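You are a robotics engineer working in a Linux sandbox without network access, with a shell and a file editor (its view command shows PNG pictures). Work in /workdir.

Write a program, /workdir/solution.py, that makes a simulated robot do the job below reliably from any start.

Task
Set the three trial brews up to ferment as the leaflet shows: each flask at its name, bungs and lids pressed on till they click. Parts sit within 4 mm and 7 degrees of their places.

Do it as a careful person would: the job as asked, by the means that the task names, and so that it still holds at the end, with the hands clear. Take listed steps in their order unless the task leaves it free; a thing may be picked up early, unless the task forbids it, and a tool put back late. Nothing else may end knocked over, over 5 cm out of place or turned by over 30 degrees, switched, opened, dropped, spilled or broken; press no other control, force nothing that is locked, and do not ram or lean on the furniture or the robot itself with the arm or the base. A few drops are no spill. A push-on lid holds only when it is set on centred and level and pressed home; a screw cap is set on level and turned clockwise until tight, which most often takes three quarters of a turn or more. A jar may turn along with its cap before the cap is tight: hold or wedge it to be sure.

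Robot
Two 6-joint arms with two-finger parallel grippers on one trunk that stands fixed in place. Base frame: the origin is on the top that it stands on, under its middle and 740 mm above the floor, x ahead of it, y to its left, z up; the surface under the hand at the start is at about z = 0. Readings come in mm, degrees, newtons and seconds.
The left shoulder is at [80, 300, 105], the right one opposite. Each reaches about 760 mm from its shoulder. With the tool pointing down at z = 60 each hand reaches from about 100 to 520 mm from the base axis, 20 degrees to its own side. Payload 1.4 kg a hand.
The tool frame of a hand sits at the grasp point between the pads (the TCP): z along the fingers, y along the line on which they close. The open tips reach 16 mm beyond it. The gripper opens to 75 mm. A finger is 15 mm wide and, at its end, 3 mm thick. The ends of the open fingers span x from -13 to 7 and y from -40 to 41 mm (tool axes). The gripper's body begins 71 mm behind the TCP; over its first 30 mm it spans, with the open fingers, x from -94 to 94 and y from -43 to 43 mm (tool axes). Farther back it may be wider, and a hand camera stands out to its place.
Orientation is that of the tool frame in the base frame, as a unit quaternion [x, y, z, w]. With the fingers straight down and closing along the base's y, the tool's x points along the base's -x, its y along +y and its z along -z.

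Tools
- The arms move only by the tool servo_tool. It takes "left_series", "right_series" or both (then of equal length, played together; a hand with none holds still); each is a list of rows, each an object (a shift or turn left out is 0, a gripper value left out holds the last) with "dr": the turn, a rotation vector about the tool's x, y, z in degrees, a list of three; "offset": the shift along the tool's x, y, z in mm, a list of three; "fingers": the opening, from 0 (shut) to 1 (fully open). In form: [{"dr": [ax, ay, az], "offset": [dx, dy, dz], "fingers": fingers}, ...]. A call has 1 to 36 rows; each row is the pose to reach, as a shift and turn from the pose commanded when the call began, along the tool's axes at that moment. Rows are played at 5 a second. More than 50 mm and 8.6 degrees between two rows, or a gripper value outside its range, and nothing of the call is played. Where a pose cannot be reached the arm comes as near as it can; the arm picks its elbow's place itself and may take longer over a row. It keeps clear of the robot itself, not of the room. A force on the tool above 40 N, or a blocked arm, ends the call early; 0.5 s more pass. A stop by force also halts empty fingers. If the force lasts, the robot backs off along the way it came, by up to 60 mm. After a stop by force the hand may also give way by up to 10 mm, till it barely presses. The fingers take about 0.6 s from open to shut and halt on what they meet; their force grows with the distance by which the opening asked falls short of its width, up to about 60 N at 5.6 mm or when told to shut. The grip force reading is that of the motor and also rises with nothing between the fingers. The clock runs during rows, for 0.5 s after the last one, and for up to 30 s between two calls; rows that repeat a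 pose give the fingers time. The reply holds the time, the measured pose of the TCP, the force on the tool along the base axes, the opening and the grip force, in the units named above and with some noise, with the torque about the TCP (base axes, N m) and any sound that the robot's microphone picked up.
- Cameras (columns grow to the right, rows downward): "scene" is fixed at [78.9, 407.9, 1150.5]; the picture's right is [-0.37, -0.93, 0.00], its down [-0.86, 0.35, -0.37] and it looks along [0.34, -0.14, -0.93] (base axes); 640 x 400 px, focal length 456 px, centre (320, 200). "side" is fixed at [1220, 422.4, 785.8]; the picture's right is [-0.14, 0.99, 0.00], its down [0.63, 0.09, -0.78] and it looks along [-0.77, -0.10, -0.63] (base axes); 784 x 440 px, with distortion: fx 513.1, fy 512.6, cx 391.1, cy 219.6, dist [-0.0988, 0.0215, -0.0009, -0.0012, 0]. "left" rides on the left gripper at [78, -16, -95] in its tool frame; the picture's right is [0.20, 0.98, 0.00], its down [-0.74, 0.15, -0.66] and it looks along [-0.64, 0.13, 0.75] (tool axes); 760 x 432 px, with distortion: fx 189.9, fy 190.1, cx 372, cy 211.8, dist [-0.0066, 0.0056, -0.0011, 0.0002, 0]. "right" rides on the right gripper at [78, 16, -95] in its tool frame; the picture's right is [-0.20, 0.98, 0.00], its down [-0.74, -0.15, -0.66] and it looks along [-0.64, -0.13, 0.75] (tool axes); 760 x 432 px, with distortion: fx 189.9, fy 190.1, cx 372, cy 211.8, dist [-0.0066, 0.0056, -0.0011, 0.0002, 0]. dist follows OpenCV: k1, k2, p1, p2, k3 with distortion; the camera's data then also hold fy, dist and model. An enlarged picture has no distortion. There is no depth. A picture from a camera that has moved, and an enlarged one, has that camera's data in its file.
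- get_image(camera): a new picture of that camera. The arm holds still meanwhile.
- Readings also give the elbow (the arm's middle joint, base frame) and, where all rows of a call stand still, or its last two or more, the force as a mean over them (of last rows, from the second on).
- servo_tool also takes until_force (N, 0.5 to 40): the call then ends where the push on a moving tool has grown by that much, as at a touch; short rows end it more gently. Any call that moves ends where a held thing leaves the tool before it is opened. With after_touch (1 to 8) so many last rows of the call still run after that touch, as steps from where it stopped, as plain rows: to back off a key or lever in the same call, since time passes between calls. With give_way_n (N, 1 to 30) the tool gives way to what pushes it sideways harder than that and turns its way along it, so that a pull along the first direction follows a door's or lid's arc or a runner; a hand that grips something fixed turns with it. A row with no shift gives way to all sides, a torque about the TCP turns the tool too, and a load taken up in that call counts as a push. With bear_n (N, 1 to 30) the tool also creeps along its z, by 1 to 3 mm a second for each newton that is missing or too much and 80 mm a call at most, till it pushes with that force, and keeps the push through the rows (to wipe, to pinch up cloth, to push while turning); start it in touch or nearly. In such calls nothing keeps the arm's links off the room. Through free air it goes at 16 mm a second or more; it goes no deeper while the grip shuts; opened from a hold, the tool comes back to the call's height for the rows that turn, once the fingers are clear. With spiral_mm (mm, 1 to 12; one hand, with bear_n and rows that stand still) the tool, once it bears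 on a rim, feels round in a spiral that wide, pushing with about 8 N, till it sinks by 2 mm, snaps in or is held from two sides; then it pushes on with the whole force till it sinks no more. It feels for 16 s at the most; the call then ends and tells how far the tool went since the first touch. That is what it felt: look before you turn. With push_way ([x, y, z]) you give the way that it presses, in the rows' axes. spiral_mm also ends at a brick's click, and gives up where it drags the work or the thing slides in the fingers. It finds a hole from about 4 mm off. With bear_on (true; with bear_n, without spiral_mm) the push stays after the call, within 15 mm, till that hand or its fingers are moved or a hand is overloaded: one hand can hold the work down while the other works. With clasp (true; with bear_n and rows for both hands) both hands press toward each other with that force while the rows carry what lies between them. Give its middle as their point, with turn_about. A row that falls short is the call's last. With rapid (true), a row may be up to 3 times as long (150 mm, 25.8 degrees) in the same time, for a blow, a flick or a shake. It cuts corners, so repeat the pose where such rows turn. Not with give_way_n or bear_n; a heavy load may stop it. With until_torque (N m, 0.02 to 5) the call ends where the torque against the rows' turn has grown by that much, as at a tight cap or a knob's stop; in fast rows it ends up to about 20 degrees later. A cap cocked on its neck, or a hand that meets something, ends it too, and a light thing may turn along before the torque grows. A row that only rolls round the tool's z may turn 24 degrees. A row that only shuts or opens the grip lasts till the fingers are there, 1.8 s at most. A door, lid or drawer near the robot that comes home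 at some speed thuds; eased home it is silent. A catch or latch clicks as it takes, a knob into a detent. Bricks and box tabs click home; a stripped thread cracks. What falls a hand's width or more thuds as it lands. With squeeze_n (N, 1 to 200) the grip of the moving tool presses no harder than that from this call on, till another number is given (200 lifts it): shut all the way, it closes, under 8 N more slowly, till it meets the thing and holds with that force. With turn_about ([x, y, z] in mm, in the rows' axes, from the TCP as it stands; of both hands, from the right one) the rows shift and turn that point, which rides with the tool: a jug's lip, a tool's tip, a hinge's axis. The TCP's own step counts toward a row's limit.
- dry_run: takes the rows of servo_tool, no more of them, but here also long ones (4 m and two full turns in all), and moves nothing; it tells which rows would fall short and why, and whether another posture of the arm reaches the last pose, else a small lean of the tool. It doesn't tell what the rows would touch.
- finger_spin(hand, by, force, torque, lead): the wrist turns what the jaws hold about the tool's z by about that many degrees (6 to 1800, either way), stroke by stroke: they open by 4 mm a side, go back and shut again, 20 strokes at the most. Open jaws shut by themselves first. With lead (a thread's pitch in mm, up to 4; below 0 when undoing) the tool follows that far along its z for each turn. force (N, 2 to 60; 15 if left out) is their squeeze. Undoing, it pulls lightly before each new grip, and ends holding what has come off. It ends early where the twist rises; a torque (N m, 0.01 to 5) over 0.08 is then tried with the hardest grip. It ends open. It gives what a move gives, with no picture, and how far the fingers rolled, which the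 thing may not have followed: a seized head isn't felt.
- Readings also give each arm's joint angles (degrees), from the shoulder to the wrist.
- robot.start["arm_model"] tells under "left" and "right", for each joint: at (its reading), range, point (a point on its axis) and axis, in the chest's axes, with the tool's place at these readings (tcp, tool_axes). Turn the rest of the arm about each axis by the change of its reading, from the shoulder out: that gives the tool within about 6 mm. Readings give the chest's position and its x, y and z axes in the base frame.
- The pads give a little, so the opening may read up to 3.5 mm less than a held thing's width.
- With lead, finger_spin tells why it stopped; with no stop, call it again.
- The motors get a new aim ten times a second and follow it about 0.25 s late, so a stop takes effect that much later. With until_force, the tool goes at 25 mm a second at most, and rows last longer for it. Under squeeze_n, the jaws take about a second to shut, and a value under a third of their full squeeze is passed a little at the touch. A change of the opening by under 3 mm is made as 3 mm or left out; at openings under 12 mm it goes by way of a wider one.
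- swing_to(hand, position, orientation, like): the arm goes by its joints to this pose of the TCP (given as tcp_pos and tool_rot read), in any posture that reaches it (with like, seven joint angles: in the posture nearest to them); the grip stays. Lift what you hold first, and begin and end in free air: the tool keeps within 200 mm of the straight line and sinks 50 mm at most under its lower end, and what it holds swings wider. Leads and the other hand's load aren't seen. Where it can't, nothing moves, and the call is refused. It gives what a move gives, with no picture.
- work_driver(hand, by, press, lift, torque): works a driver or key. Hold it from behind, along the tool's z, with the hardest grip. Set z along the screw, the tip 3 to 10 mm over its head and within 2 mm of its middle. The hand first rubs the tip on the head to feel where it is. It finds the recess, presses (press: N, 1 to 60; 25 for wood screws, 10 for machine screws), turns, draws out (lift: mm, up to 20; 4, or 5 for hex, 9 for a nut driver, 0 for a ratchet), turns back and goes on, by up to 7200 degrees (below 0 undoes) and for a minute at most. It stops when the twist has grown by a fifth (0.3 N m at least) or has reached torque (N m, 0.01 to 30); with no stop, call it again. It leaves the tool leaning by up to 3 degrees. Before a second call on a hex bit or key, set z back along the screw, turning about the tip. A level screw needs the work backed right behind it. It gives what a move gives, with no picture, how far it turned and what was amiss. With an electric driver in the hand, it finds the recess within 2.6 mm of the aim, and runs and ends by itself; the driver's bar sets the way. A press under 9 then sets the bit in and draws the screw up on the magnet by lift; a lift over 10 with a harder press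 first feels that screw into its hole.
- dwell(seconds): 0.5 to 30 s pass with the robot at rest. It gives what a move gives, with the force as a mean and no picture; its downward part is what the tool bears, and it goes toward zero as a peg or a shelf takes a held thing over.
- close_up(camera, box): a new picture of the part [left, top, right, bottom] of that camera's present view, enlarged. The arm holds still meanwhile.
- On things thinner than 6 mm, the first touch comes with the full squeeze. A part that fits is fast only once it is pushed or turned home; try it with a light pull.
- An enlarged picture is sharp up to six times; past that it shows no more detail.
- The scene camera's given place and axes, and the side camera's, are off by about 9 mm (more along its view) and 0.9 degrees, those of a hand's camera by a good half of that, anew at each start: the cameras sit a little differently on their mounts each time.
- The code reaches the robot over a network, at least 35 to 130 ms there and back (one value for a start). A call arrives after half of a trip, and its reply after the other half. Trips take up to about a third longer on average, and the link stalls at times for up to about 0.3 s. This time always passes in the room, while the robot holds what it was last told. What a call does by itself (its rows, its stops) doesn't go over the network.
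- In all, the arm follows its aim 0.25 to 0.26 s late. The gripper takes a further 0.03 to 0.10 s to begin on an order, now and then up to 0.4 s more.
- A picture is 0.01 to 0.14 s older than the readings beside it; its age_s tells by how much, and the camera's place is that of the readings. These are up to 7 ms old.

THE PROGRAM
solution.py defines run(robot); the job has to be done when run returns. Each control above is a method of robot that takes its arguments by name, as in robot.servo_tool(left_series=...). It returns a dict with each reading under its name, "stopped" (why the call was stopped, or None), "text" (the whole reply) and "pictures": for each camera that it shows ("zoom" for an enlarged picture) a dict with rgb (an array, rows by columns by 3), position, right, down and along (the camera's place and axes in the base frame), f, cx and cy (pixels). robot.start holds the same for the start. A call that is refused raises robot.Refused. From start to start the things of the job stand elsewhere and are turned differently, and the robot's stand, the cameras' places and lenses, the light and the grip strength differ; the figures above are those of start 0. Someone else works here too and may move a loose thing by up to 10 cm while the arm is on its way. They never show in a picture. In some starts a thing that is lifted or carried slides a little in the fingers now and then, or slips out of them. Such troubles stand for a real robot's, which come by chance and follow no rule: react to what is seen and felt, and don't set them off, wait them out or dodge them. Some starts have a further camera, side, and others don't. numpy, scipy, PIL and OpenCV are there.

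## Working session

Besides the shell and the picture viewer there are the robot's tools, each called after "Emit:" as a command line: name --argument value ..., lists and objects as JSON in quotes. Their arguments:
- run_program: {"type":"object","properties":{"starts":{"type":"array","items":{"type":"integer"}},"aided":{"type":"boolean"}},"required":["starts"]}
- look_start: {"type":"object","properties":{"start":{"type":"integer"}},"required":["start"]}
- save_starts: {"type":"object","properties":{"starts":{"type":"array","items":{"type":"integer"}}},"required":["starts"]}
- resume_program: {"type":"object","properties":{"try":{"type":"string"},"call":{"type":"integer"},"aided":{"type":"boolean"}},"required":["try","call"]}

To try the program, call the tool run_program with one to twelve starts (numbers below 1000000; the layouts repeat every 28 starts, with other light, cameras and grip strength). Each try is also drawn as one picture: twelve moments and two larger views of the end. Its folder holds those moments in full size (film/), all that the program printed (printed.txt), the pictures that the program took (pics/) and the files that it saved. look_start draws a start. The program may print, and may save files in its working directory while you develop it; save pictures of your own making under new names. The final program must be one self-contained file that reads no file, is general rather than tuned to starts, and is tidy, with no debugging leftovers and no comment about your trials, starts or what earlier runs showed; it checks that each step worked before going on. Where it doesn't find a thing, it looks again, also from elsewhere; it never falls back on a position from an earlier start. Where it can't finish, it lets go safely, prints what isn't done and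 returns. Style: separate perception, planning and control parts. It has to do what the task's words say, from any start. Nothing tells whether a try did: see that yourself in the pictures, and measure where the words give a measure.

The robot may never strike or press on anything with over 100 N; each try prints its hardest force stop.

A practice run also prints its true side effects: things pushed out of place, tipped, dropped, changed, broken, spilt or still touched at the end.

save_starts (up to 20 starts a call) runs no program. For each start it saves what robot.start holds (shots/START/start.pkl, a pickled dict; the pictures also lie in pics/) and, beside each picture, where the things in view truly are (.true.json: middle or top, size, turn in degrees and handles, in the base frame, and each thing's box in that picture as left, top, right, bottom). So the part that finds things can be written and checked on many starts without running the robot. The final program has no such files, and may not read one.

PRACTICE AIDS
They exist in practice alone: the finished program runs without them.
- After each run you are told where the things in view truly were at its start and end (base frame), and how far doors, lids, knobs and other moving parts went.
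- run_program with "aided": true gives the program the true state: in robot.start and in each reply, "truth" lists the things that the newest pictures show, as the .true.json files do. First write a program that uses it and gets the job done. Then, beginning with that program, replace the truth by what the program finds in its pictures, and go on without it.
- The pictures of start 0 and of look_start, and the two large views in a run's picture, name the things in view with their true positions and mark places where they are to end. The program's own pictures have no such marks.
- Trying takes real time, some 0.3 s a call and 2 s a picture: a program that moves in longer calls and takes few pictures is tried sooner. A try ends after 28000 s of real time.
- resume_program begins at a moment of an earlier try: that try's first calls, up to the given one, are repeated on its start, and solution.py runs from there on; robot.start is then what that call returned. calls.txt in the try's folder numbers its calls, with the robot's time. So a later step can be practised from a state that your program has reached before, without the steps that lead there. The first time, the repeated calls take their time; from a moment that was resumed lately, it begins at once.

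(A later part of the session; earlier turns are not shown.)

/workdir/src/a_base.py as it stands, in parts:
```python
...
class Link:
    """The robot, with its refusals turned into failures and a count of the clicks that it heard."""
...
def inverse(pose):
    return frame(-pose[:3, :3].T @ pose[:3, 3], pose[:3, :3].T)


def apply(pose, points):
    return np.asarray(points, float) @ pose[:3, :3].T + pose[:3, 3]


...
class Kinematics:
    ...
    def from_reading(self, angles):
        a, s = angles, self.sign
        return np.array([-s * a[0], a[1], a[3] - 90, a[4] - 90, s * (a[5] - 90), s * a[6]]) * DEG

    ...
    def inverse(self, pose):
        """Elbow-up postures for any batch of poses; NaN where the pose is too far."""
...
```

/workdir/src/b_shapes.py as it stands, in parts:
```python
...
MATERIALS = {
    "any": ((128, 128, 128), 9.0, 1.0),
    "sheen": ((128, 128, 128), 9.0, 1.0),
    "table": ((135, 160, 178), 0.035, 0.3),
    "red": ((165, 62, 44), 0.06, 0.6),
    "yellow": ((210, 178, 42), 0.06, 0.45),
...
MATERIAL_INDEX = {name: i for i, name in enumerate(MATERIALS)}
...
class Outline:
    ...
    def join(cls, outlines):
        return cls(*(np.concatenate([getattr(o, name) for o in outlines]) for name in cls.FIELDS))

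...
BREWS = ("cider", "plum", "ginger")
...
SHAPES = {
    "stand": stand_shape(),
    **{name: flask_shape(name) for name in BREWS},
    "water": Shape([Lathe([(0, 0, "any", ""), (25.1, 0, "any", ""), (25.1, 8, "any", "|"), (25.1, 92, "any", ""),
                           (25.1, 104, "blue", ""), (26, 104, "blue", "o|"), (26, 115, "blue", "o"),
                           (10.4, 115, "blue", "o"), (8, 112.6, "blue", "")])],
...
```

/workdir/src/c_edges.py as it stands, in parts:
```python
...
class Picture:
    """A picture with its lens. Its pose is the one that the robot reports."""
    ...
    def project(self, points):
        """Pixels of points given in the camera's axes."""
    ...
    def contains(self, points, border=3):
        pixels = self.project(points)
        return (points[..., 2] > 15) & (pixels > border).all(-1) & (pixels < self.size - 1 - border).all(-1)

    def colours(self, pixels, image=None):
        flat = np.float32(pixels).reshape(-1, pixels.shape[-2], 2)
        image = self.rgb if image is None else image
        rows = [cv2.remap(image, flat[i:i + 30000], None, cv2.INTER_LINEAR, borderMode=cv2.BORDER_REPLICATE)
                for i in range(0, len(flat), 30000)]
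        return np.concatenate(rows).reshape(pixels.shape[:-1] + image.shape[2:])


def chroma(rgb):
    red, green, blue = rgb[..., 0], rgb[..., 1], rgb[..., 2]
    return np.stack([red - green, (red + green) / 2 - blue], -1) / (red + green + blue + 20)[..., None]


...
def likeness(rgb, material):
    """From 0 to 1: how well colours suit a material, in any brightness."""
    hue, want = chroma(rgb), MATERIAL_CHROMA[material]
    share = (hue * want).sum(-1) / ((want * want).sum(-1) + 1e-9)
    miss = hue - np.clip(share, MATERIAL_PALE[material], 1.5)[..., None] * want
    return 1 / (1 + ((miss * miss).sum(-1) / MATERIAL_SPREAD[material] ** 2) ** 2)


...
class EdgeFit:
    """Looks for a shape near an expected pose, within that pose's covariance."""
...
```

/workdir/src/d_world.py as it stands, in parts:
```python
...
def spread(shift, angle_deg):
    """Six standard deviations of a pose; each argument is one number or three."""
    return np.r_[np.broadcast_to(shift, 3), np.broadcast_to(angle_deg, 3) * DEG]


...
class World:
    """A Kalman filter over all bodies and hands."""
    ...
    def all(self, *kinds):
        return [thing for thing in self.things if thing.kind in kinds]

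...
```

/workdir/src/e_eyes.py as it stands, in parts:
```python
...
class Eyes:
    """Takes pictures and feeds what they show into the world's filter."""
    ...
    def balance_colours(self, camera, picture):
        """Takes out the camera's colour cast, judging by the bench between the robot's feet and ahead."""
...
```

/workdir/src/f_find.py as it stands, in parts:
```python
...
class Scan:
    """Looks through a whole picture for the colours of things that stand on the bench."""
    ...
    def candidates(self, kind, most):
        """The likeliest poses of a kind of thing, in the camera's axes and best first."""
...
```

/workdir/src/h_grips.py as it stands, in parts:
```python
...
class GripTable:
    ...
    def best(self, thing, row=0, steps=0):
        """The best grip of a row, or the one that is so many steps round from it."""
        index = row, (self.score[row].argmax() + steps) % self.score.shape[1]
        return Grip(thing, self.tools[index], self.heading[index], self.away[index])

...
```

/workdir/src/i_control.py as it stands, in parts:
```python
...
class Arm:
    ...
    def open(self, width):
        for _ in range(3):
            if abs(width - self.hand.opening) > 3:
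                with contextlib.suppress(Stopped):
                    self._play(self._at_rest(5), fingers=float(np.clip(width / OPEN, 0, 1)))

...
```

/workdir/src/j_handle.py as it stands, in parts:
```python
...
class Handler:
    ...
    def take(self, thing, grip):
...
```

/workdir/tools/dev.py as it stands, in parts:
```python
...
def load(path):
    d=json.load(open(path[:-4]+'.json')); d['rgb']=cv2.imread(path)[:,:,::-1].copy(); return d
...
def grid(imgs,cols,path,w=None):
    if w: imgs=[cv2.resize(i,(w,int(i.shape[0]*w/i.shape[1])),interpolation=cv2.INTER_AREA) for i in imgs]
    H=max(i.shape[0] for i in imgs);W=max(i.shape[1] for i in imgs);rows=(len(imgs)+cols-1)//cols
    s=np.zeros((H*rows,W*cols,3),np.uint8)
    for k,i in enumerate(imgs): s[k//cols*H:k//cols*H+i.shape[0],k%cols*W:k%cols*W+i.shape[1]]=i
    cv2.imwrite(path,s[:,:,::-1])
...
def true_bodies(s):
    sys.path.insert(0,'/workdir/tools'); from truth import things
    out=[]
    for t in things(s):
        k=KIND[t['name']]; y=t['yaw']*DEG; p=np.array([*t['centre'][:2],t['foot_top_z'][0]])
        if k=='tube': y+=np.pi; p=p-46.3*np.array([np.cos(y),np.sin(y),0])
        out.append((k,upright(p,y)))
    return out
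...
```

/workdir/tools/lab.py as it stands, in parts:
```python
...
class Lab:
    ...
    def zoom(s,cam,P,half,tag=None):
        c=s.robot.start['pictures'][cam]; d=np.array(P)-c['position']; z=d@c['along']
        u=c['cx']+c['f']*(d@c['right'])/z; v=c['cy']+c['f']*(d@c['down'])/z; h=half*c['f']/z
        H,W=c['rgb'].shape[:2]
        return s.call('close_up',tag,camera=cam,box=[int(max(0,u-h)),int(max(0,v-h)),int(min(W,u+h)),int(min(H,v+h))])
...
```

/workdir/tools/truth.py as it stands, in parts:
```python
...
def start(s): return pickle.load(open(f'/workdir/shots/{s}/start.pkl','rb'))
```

Emit:
run_program --starts '[4,7,9]' --aided true

```text
start 4: the program ran to its end; ended at 300 s after 256 calls; force stops 0; side effects: none; picture: runs/053_start4/film.png
truly, at the start (base frame, mm): flask stand middle [422.0, 279.0, 12.0], turned -139.0 degrees; cider flask middle [503.0, 597.0, 78.0], turned -121.0 degrees; plum wine flask middle [802.0, 369.0, 78.0], turned -110.0 degrees; ginger beer flask middle [646.0, 568.0, 78.0], turned -148.0 degrees; catch jar middle [688.0, 423.0, 58.0], turned -167.0 degrees; airlock cup middle [388.0, -49.0, 52.0], turned -163.0 degrees; airlock float middle [234.0, 262.0, 15.0], turned -157.0 degrees; airlock cup middle [322.0, -69.0, 52.0], turned -163.0 degrees; airlock float middle [174.0, 46.0, 15.0], turned -134.0 degrees; blow-off tube middle [264.0, -137.0, 88.0], turned 107.0 degrees; bored bung middle [396.0, 78.0, 14.0], turned -165.0 degrees; bored bung middle [257.0, 73.0, 14.0], turned -105.0 degrees; bored bung middle [142.0, -4.0, 14.0], turned -130.0 degrees; airlock lid middle [104.0, 110.0, 6.0], turned -133.0 degrees; airlock lid middle [-7.0, 102.0, 6.0], turned -146.0 degrees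; airlock holder middle [317.0, -71.0, 35.0], turned -163.0 degrees
truly, at the end (base frame, mm): flask stand middle [422.0, 279.0, 12.0], turned -139.0 degrees; cider flask middle [535.0, 370.0, 86.0], turned -155.0 degrees; plum wine flask middle [457.0, 301.0, 86.0], turned -139.0 degrees; ginger beer flask middle [378.0, 232.0, 86.0], turned 177.0 degrees; catch jar middle [307.0, 172.0, 66.0], turned 147.0 degrees; airlock cup middle [388.0, -49.0, 52.0], turned -163.0 degrees; airlock float middle [234.0, 262.0, 15.0], turned -157.0 degrees; airlock cup middle [322.0, -69.0, 52.0], turned -163.0 degrees; airlock float middle [174.0, 46.0, 15.0], turned -134.0 degrees; blow-off tube middle [264.0, -137.0, 88.0], turned 107.0 degrees; bored bung middle [396.0, 78.0, 14.0], turned -165.0 degrees; bored bung middle [257.0, 73.0, 14.0], turned -105.0 degrees; bored bung middle [142.0, -4.0, 14.0], turned -130.0 degrees; airlock lid middle [104.0, 110.0, 6.0], turned -133.0 degrees; airlock lid middle [-7.0, 102.0, 6.0], turned -146.0 degrees; airlock holder middle [317.0, -71.0, 35.0], turned -163.0 degrees
survey 72 shift [-2. -3.] []
CI 0,-1,0 PL -1,0,0 GI -1,1,0 WA 2,-1,0 TUBE 283,204,-54/t1
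own ci -0.3,0.4 pl -1.6,0.5 gi -1.2,2.6 wa 2.1,-0.9
placed 4 calls 256 sim 299 real 337 wait 303 []

start 7: the program ran to its end; ended at 259 s after 246 calls; force stops 0; side effects: none; picture: runs/053_start7/film.png
truly, at the start (base frame, mm): flask stand middle [423.0, 269.0, 12.0], turned -139.0 degrees; cider flask middle [617.0, 469.0, 78.0], turned -120.0 degrees; plum wine flask middle [785.0, 401.0, 78.0], turned -116.0 degrees; ginger beer flask middle [745.0, 582.0, 78.0], turned -157.0 degrees; catch jar middle [675.0, 251.0, 58.0], turned -143.0 degrees; airlock cup middle [389.0, 19.0, 52.0], turned -113.0 degrees; airlock float middle [174.0, 215.0, 15.0], turned -165.0 degrees; airlock cup middle [362.0, -46.0, 52.0], turned -113.0 degrees; airlock float middle [149.0, 122.0, 15.0], turned -172.0 degrees; blow-off tube middle [377.0, -133.0, 88.0], turned 157.0 degrees; bored bung middle [290.0, 61.0, 14.0], turned -127.0 degrees; bored bung middle [206.0, -10.0, 14.0], turned -111.0 degrees; bored bung middle [164.0, -111.0, 14.0], turned -125.0 degrees; airlock lid middle [232.0, 111.0, 6.0], turned -114.0 degrees; airlock lid middle [156.0, 40.0, 6.0], turned -144.0 degrees; airlock holder middle [360.0, -50.0, 35.0], turned -113.0 degrees
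truly, at the end (base frame, mm): flask stand middle [423.0, 269.0, 12.0], turned -139.0 degrees; cider flask middle [534.0, 359.0, 86.0], turned -130.0 degrees; plum wine flask middle [457.0, 290.0, 86.0], turned -155.0 degrees; ginger beer flask middle [378.0, 223.0, 86.0], turned 148.0 degrees; catch jar middle [308.0, 163.0, 66.0], turned -161.0 degrees; airlock cup middle [389.0, 19.0, 52.0], turned -113.0 degrees; airlock float middle [174.0, 215.0, 15.0], turned -165.0 degrees; airlock cup middle [362.0, -46.0, 52.0], turned -113.0 degrees; airlock float middle [149.0, 122.0, 15.0], turned -172.0 degrees; blow-off tube middle [377.0, -133.0, 88.0], turned 157.0 degrees; bored bung middle [290.0, 61.0, 14.0], turned -127.0 degrees; bored bung middle [206.0, -10.0, 14.0], turned -111.0 degrees; bored bung middle [164.0, -111.0, 14.0], turned -125.0 degrees; airlock lid middle [232.0, 111.0, 6.0], turned -114.0 degrees; airlock lid middle [156.0, 40.0, 6.0], turned -144.0 degrees; airlock holder middle [360.0, -50.0, 35.0], turned -113.0 degrees
survey 58 shift [-1.  2.] []
CI 2,-1,0 PL 1,0,0 GI -1,-1,0 WA 1,-1,0 TUBE 190,267,-54/t1
own ci 0.6,-1.3 pl -1.2,-0.8 gi -2.5,0.8 wa 1.3,-0.7
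placed 4 calls 246 sim 259 real 300 wait 269 []

start 9: the program ran to its end; ended at 273 s after 238 calls; force stops 0; side effects: none; picture: runs/053_start9/film.png
truly, at the start (base frame, mm): flask stand middle [451.0, 250.0, 12.0], turned -146.0 degrees; cider flask middle [589.0, 533.0, 78.0], turned -108.0 degrees; plum wine flask middle [784.0, 385.0, 78.0], turned -134.0 degrees; ginger beer flask middle [732.0, 520.0, 78.0], turned -124.0 degrees; catch jar middle [652.0, 429.0, 58.0], turned -151.0 degrees; airlock cup middle [435.0, 26.0, 52.0], turned -128.0 degrees; airlock float middle [228.0, 206.0, 15.0], turned -133.0 degrees; airlock cup middle [392.0, -29.0, 52.0], turned -128.0 degrees; airlock float middle [135.0, 124.0, 15.0], turned -109.0 degrees; blow-off tube middle [383.0, -117.0, 88.0], turned 142.0 degrees; bored bung middle [279.0, 47.0, 14.0], turned -130.0 degrees; bored bung middle [232.0, -10.0, 14.0], turned -126.0 degrees; bored bung middle [194.0, -86.0, 14.0], turned -155.0 degrees; airlock lid middle [139.0, 34.0, 6.0], turned -121.0 degrees; airlock lid middle [68.0, 71.0, 6.0], turned -129.0 degrees; airlock holder middle [389.0, -33.0, 35.0], turned -128.0 degrees
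truly, at the end (base frame, mm): flask stand middle [451.0, 250.0, 12.0], turned -146.0 degrees; cider flask middle [572.0, 328.0, 86.0], turned -136.0 degrees; plum wine flask middle [487.0, 268.0, 86.0], turned -177.0 degrees; ginger beer flask middle [402.0, 211.0, 86.0], turned 178.0 degrees; catch jar middle [325.0, 159.0, 66.0], turned 169.0 degrees; airlock cup middle [435.0, 26.0, 52.0], turned -128.0 degrees; airlock float middle [228.0, 206.0, 15.0], turned -133.0 degrees; airlock cup middle [392.0, -29.0, 52.0], turned -128.0 degrees; airlock float middle [135.0, 124.0, 15.0], turned -109.0 degrees; blow-off tube middle [383.0, -117.0, 88.0], turned 142.0 degrees; bored bung middle [279.0, 47.0, 14.0], turned -130.0 degrees; bored bung middle [232.0, -10.0, 14.0], turned -126.0 degrees; bored bung middle [194.0, -86.0, 14.0], turned -155.0 degrees; airlock lid middle [139.0, 34.0, 6.0], turned -121.0 degrees; airlock lid middle [68.0, 71.0, 6.0], turned -129.0 degrees; leaflet middle [728.0, 59.0, 133.0], turned -135.0 degrees
survey 50 shift [-10.  -2.] []
CI 1,-3,0 PL 0,-1,0 GI -3,-1,0 WA 0,-1,0 TUBE 153,260,-54/t1
own ci 1.6,-1.3 pl 0.1,0.2 gi -1.8,-1.2 wa 1.5,-1.0
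placed 4 calls 238 sim 272 real 300 wait 270 []
```

```bash
cd /workdir; ls runs/050_start1/pics | head -50 | tr '\n' ' '; cat > tools/t60.py <<'E'
exec(open('/workdir/tools/dev.py').read())
ims=[]
for f in sorted(glob.glob('/workdir/runs/050_start1/pics/*zoom.png'))[:40]:
    ims.append(cv2.resize(cv2.imread(f)[:,:,::-1],(240,150)))
grid(ims,8,'/tmp/m.png')
E
python3 tools/t60.py
```

```text
000_left.json 000_left.png 000_right.json 000_right.png 000_scene.json 000_scene.png 000_side.json 000_side.png 001_scene.json 001_scene.png 002_right.json 002_right.png 003_left.json 003_left.png 004_side.json 004_side.png 005_scene.json 005_scene.png 006_side.json 006_side.png 011_left.json 011_left.png 012_zoom.json 012_zoom.png 017_right.json 017_right.png 018_zoom.json 018_zoom.png 019_scene.json 019_scene.png 020_zoom.json 020_zoom.png 021_zoom.json 021_zoom.png 022_zoom.json 022_zoom.png 023_zoom.json 023_zoom.png 024_zoom.json 024_zoom.png 025_zoom.json 025_zoom.png 026_zoom.json 026_zoom.png 027_zoom.json 027_zoom.png 028_zoom.json 028_zoom.png 029_zoom.json 029_zoom.png 
```

View /tmp/m.png

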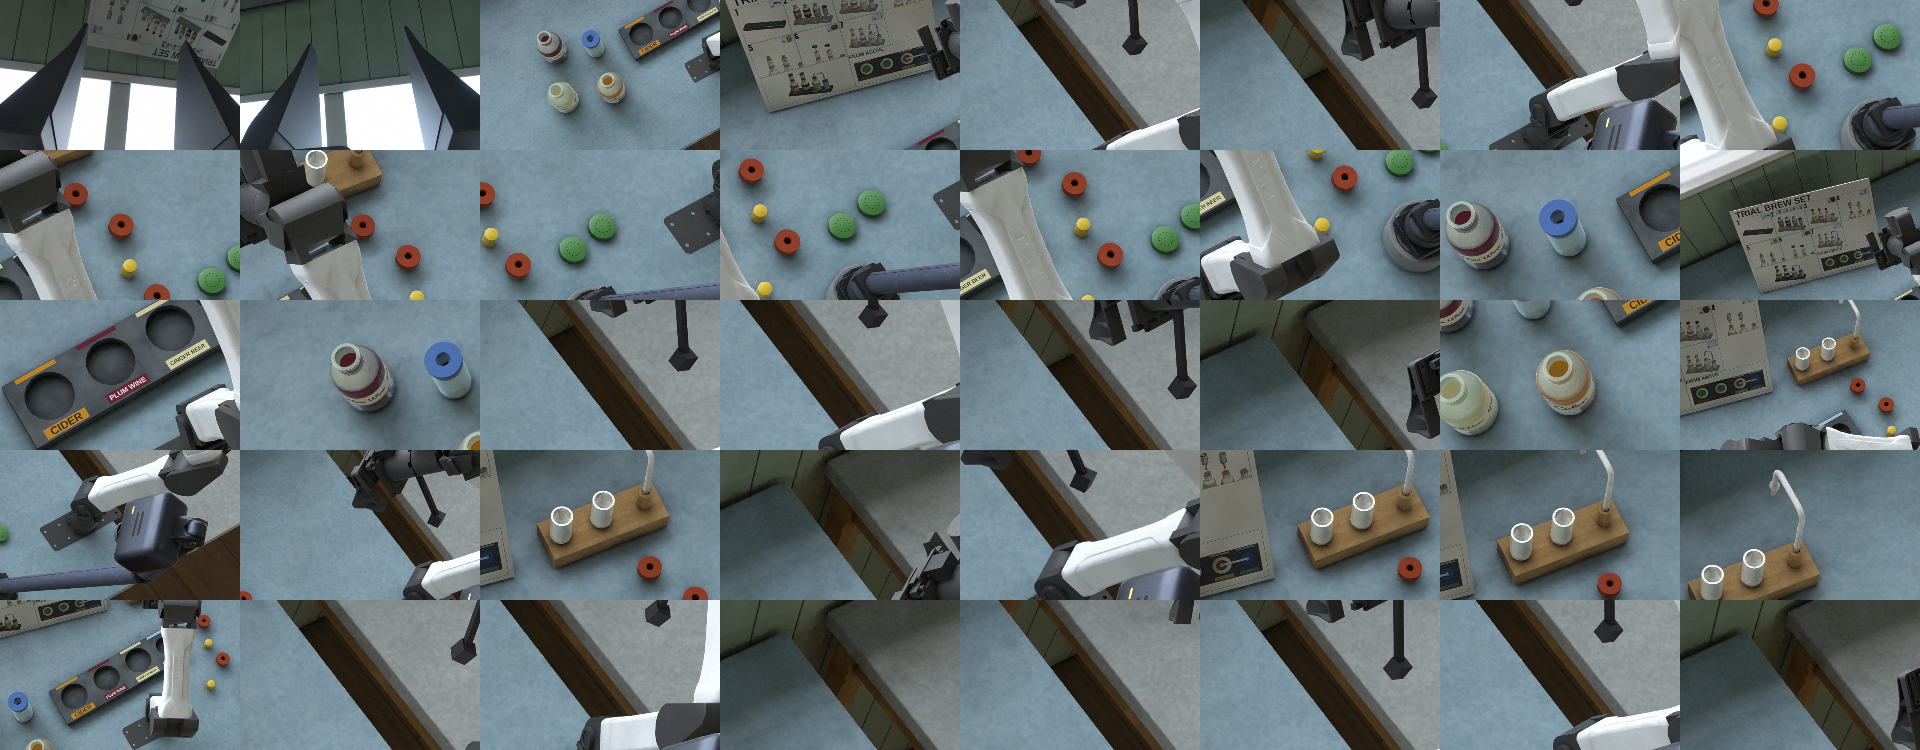

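```bash
cd /workdir; cat > tools/t61.py <<'E'
exec(open('/workdir/tools/dev.py').read())
rows=[];ims=[]
for s in range(28):
    B=true_bodies(s)
    for cam in ('scene','side'):
        f=glob.glob(f'/workdir/shots/{s}/pics/*{cam}.png')
        if not f: continue
        d=load(f[0]); pic=Picture(d)
        # colour balance
        pts=np.random.default_rng(0).uniform((60,-350,0),(560,500,0),(4000,3)); P=apply(inverse(pic.pose),pts); P=P[pic.contains(P)]
        col=pic.colours(pic.project(P)[None])[0]; bench=np.array(MATERIALS['table'][0],float)
        miss=np.linalg.norm(chroma(col)-chroma(bench),axis=1); c=np.median(col[miss<=np.percentile(miss,40)],axis=0)
        for _ in range(3): c=np.median(col[np.linalg.norm(chroma(col)-chroma(c),axis=1)<.04],axis=0)
        g=bench/c; pic=Picture(d,np.clip(g/g.mean(),.75,1.33))
        for k,pose in B:
            if k not in BREWS: continue
            rel=inverse(pic.pose)@pose
            fit=EdgeFit(pic,SHAPES[k],rel,np.diag(spread((14,14,10),(1.2,1.2,4))**2),lambda p:np.zeros(len(p),bool),np.random.default_rng(0)).best()
            if fit is None or fit.quality<.42: continue
            P=apply(fit.pose,SHAPES[k].corners); 
            if not pic.contains(P).all(): continue
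            U=pic.project(P); m=np.zeros(pic.rgb.shape[:2],np.uint8)
            for h in SHAPES[k].hulls: cv2.fillConvexPoly(m,cv2.convexHull(np.int32(pic.project(apply(fit.pose,h.corners*(.9,.9,1))).round())),1)
            px=pic.rgb[m>0]
            sh=[(likeness(px,MATERIAL_INDEX[n])>.6).mean() for n in BREWS]
            rows.append((s,cam,k,*sh,fit.quality))
            lo=U.min(0).astype(int)-3; hi=U.max(0).astype(int)+3
            im=cv2.resize(np.clip(pic.rgb[max(lo[1],0):hi[1],max(lo[0],0):hi[0]],0,255).astype(np.uint8),(90,110),interpolation=cv2.INTER_CUBIC)
            if cam=='scene': ims.append((k,im))
for k in BREWS:
    for cam in ('scene','side'):
        A=np.array([r[3:6] for r in rows if r[2]==k and r[1]==cam]); print(k,cam,len(A),'min',A.min(0),'max',A.max(0),'med',np.median(A,0))
grid([i for k in BREWS for kk,i in ims if kk==k],14,'/tmp/m.png')
E
python3 tools/t61.py
```

```text
cider scene 28 min [0.12 0.   0.23] max [0.19 0.   0.59] med [0.16 0.   0.44]
cider side 23 min [0.09 0.   0.1 ] max [0.38 0.   0.52] med [0.2  0.   0.31]
plum scene 28 min [0.   0.08 0.  ] max [0.   0.16 0.13] med [0.   0.13 0.03]
plum side 22 min [0.   0.03 0.  ] max [0.   0.36 0.16] med [0.   0.19 0.05]
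ginger scene 28 min [0.   0.   0.21] max [0.   0.   0.51] med [0.   0.   0.36]
ginger side 26 min [0.   0.   0.18] max [0.04 0.   0.53] med [0.   0.   0.35]
```

View /tmp/m.png

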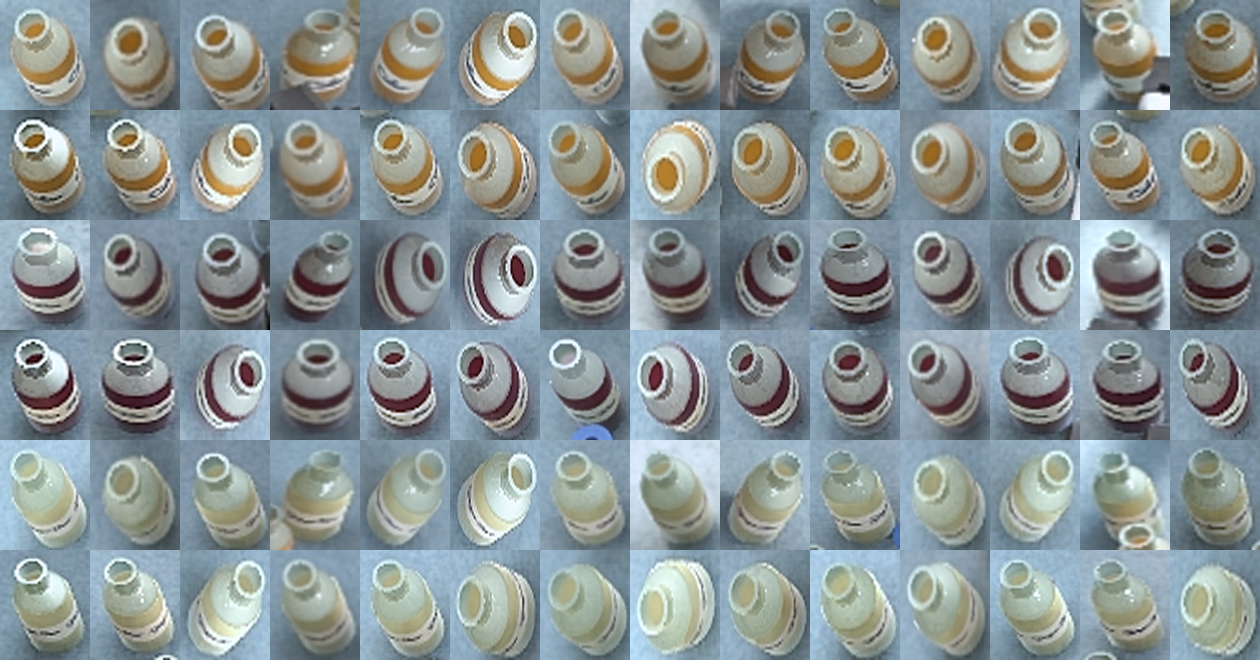

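```bash
cd /workdir; grep -l "candidates" tools/*.py; cat tools/t22.py; grep -n "class Fake\|class Still" -A14 tools/*.py | head -40
```

```text
tools/t18.py
exec(open('/workdir/tools/dev.py').read())
FOUND=pickle.load(open('out/found.pkl','rb'))
def world(n):
    W=World(); B=true_bodies(n); kinds=[k for k,_ in B]
    if 'holder' not in kinds:
        c=[T for k,T in B if k=='cup']; tb=[T for k,T in B if k=='tube'][0]; c.sort(key=lambda T:-np.linalg.norm(T[:2,3]-tb[:2,3])); d=unit(c[1][:3,3]-c[0][:3,3])
        B.append(('holder',upright((c[1][:3,3]+5*d)*(1,1,0),np.arctan2(d[1],d[0]))))
    if 'leaflet' not in kinds:
        L=[T for k,T in FOUND[n] if k=='leaflet']
        if L: B.append(('leaflet',upright(L[0][:3,3]*(1,1,0),yaw_of(L[0]))))
    for k,T in B: W.things.append(W.add(Body(k,T),spread(1,1)))
    for side,h in W.hands.items(): h.errors[:]=0; h.read=h.command=np.radians([75,-5,-25,-5,0,0])
    W.hands['right'].read=W.hands['right'].command=np.radians([-60 if n!=27 else -170,-5,-25,-5,0,0])
    W.fence=Fence(W); np.seterr(all="ignore")
    return W
def put(W,thing,seat): W.reset(thing,seat.pose if seat.base is None else inverse(seat.base.pose)@seat.pose,seat.base,spread(1,1))
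if __name__=='__main__':
  for n in map(int,sys.argv[1:]):
    W=world(n); J=Job.__new__(Job); J.world=W; J.planner=Planner(W); J.placed={}; t=time.time(); line=f'{n:2d}'
    for c in W.all('cup','tube'): W.attach(c,W.one('holder'))
    def tag(T):
        h,p,b=np.degrees(tool_angles(T.grip.tool)); d=HOLDS[T.thing.kind].shallowness(T.grip.tool)
        return f" {T.thing.kind[:2]}:{'R' if T.hand.side=='right' else ''}{T.score*100:.0f}/{p:.0f}"+(f'/d{d:.0f}' if d>1 else '')
    for targets in LEAFLET:
        for _ in range(10):
            todo=[x for x in targets if x not in J.placed]
            if not todo: break
            try: target,T=J.choose(todo)
            except Failure:
                line+=' NONE'+todo[0][0]; th=J.spare(*todo[0])[0]; put(W,th,J.seat(*todo[0])); J.placed[todo[0]]=th; continue
            line+=tag(T)+('' if target else '>>' if T.seat.base else '>'); put(W,T.thing,T.seat)
            if target: J.placed[target]=T.thing
    print(line,round(time.time()-t),flush=True)
tools/t10.py:3:class Fake:
tools/t10.py-4-    start=dict(LOG[0]['r']) if 'left_joint angles' in LOG[0]['r'] else None
tools/t10.py-5-    def get_image(s,camera): return {'pictures':{camera:load(s.next)}}
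tools/t10.py-6-    def close_up(s,camera,box): return {'pictures':{'zoom':load(s.next)}}
tools/t10.py-7-rb=Fake(); rb.start=pickle.load(open('shots/0/start.pkl','rb'))
tools/t10.py-8-W=World()
tools/t10.py-9-for side,h in W.hands.items(): h.read=h.kinematics.from_reading(rb.start[side+'_joint angles'])
tools/t10.py-10-E=Eyes(rb,W); cam=E.cameras['left']; H=W.hands['left']
tools/t10.py-11-for k,T in true_bodies(0): W.things.append(W.add(Body(k,T),spread((.35,.35,.05),(.03,.03,.3))))
tools/t10.py-12-W.hands['right'].read=np.radians([-60,-20,0,-60,0,0])
tools/t10.py-13-rb.next=D+'110_zoom.png'; print(E.find_fingers(cam),frame_to_twist(inverse(cam.mount)@cam.local))
tools/t10.py-14-files=sorted(glob.glob(D+'*_left.png'))[1:]; Q=[]; q=None
tools/t10.py-15-for e in LOG:
tools/t10.py-16-    if 'left_joint angles' in e['r']: q=H.kinematics.from_reading(e['r']['left_joint angles']); c=H.kinematics.inverse(frame(*e['cmd']['left']))
tools/t10.py-17-    if e['name']=='get_image' and e['kw']['camera']=='left': Q.append((q,c))
--
tools/t18.py:2:class Fake:
tools/t18.py-3-    def __init__(s,n): s.start=pickle.load(open(f'shots/{n}/start.pkl','rb'))
tools/t18.py-4-    def get_image(s,camera): return s.start
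tools/t18.py-5-def setup(n):
tools/t18.py-6-    rb=Fake(n); W=World()
tools/t18.py-7-    for side,h in W.hands.items(): h.read=h.command=h.kinematics.from_reading(rb.start[side+'_joint angles'])
tools/t18.py-8-    return rb,W,Eyes(rb,W)
tools/t18.py-9-if __name__=='__main__':
tools/t18.py-10-  imgs=[]; ST={}
tools/t18.py-11-  for n in range(28):
tools/t18.py-12-    rb,W,E=setup(n); cam=E.cameras['scene']; E.balance_colours(cam,E.take(cam)); t=time.time(); S=Scan(E,cam); B=true_bodies(n); items=[]; line=f'{n:2d} '
tools/t18.py-13-    for kind,cnt in (('leaflet',1),('stand',1),('holder',1),('water',1),('plum',1),('cider',1),('ginger',1),('bung',3),('lid',2),('float',2)):
tools/t18.py-14-        C=S.candidates(kind,cnt+1); T=[T for k,T in B if k==kind]
tools/t18.py-15-        for i,(sc,P) in enumerate(C):
tools/t18.py-16-            d=min([np.linalg.norm(P[:2,3]-t_[:2,3]) for t_ in T] or [-1]); ok=d<45
```

```bash
cd /workdir; cat > tools/t62.py <<'E'
exec(open('/workdir/tools/dev.py').read())
class Fake:
    Refused=RuntimeError
    def __init__(s,n): s.start=pickle.load(open(f'shots/{n}/start.pkl','rb'))
    def get_image(s,camera): return s.start
def setup(n):
    rb=Fake(n); W=World()
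    for side,h in W.hands.items(): h.read=h.command=h.kinematics.from_reading(rb.start[side+'_joint angles'])
    return rb,W,Eyes(Link(rb),W)
if __name__=='__main__':
  if len(sys.argv)>1: exec(sys.argv[1])
  for n in range(28):
    rb,W,E=setup(n); cam=E.cameras['scene']; E.balance_colours(cam,E.take(cam)); S=Scan(E,cam); B=true_bodies(n); line=f'{n:2d} '
    for kind in BREWS:
        C=[cam.pose@P for P in S.candidates(kind,5)]
        def name(P):
            d=[(np.linalg.norm(P[:2,3]-T[:2,3]),k) for k,T in B if k in BREWS]; d,k=min(d)
            return f'{k[0]}{d:.0f}' if d<45 else '-'
        line+=f'| {kind[:2]}: '+' '.join(name(P) for P in C).ljust(18)
    print(line)
E
python3 tools/t62.py
```

```text
 0 | ci: c17 - - - -       | pl: p18 -             | gi: g22 c7 - - -      
 1 | ci: - - - - -         | pl: - p4 - -          | gi: c9 g5 - - -       
 2 | ci: - c25 - - -       | pl: p26 - p38         | gi: g28 c27 - - -     
 3 | ci: - - c5 - -        | pl: p5                | gi: g7 - g41 c25 -    
 4 | ci: c15 - - - -       | pl: p18 - -           | gi: g17 - c16 - -     
 5 | ci: c6 - - - -        | pl: p8 - - -          | gi: g5 - c13 - -      
 6 | ci: - - - - -         | pl: p5 - - - p45      | gi: g5 c6 - - -       
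 7 | ci: - c13 - - -       | pl: p15 -             | gi: c27 g10 p6 - -    
 8 | ci: - c8 - - -        | pl: p8 - p44 -        | gi: g9 c18 - - -      
 9 | ci: c36 - - - -       | pl: p38 - - -         | gi: g36 c20 - - -     
10 | ci: - - - - -         | pl: p7 -              | gi: c6 g7 - - -       
11 | ci: - c30 - - -       | pl: -                 | gi: g26 c39 - - -     
12 | ci: c4 - - - -        | pl: p5 -              | gi: g8 c20 - - -      
13 | ci: - - c8 - -        | pl: p11 -             | gi: g8 c17 - - -      
14 | ci: c19 - - - -       | pl: p16               | gi: g18 c11 p34 - -   
15 | ci: c16 - - - -       | pl: p17 - - p38 -     | gi: g15 c23 - - -     
16 | ci: - c24 - - -       | pl: p21 -             | gi: g22 c32 - - -     
17 | ci: - - c16 - -       | pl: p17               | gi: g16 c15 - - -     
18 | ci: c19 - - - -       | pl: p16 - - p41 -     | gi: g18 c22 - - -     
19 | ci: c13 - - - -       | pl: p16 - - - -       | gi: g15 c22 - - -     
20 | ci: c18 - - - -       | pl: p17 -             | gi: c19 g19 - - -     
21 | ci: - - - - -         | pl: p17 - - -         | gi: c16 g13 - - -     
22 | ci: - c6 - - -        | pl: p6 - - - p43      | gi: c11 g9 - - -      
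23 | ci: - - c11 - -       | pl: p14 p40           | gi: c5 g17 - - -      
24 | ci: - - - - -         | pl: p21 - -           | gi: c28 g22 - p15 -   
25 | ci: - - - - -         | pl: p19 - - -         | gi: g17 c13 - - -     
26 | ci: c19 - - - -       | pl: p21 - -           | gi: g19 c20 - - -     
27 | ci: c18 - - - -       | pl: p23 - - - -       | gi: c29 g15 - - -     
```

```bash
cd /workdir; python3 tools/t62.py '
for name in BREWS: MARKS[name]=Marks(name,[ring(34,98,7,.4),ring(34,88,7,.4),ring(7,152,7)],[ring(48,10,8,.5),ring(48,115,8,.5)*(-1,1,1)],bench=.95)
'
```

```text
 0 | ci: c17 - - - -       | pl: p18 - -           | gi: g20 c7 - - -      
 1 | ci: - c4 - - -        | pl: p4 - - - -        | gi: g4 c9 - - -       
 2 | ci: c26 - - - -       | pl: p25 - - -         | gi: g28 c27 - - -     
 3 | ci: - - - - -         | pl: p5 -              | gi: g4 - - - c14      
 4 | ci: c15 - - - -       | pl: p18 - - p35 -     | gi: g17 - c14 - -     
 5 | ci: c5 - - - -        | pl: p7 - - p45 -      | gi: g5 - c15 - -      
 6 | ci: c7 - - - -        | pl: p4 - - - -        | gi: g8 c6 - - -       
 7 | ci: c13 - - - -       | pl: p16 - -           | gi: g8 c2 - - -       
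 8 | ci: c9 - - - -        | pl: p7 - - -          | gi: g9 c18 - - -      
 9 | ci: c36 - - - -       | pl: p38 - - - -       | gi: g40 - - - -       
10 | ci: c6 - - - -        | pl: p7 - - -          | gi: g7 c6 - - -       
11 | ci: c30 - - - -       | pl: p23 -             | gi: g27 c40 - - -     
12 | ci: - - - - -         | pl: p3 -              | gi: - c17 g4 - -      
13 | ci: c8 - - - -        | pl: p10 - -           | gi: g6 c20 - - -      
14 | ci: c18 - - - -       | pl: p17 -             | gi: g19 c41 - - -     
15 | ci: c16 - - - -       | pl: p17 - - -         | gi: g14 c23 c29 - -   
16 | ci: c24 - - - -       | pl: p21 - p31         | gi: g21 c33 - - -     
17 | ci: - c16 - - -       | pl: p18 -             | gi: g17 c16 - c44 -   
18 | ci: c19 - - - -       | pl: p16 - - -         | gi: g17 c22 - - -     
19 | ci: c14 - - - -       | pl: p16 - - p42 -     | gi: g17 c24 - - -     
20 | ci: c19 - - - -       | pl: p19 - - -         | gi: g19 c19 - c37 -   
21 | ci: - c10 - - -       | pl: p16 - - - -       | gi: g14 c17 - - -     
22 | ci: c5 - - - -        | pl: p5 - - - -        | gi: g9 c11 - - -      
23 | ci: c11 - - - -       | pl: p15 - p42 -       | gi: g16 c4 - - -      
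24 | ci: c21 - - - -       | pl: p20 - p42 -       | gi: g19 c27 - - -     
25 | ci: - c19 - - -       | pl: p17 - - - -       | gi: g19 c14 - - -     
26 | ci: c18 - - - -       | pl: p20 -             | gi: g20 c28 - c29 -   
27 | ci: c18 - - - -       | pl: p23 - - p40 -     | gi: g16 c30 - - -     
```

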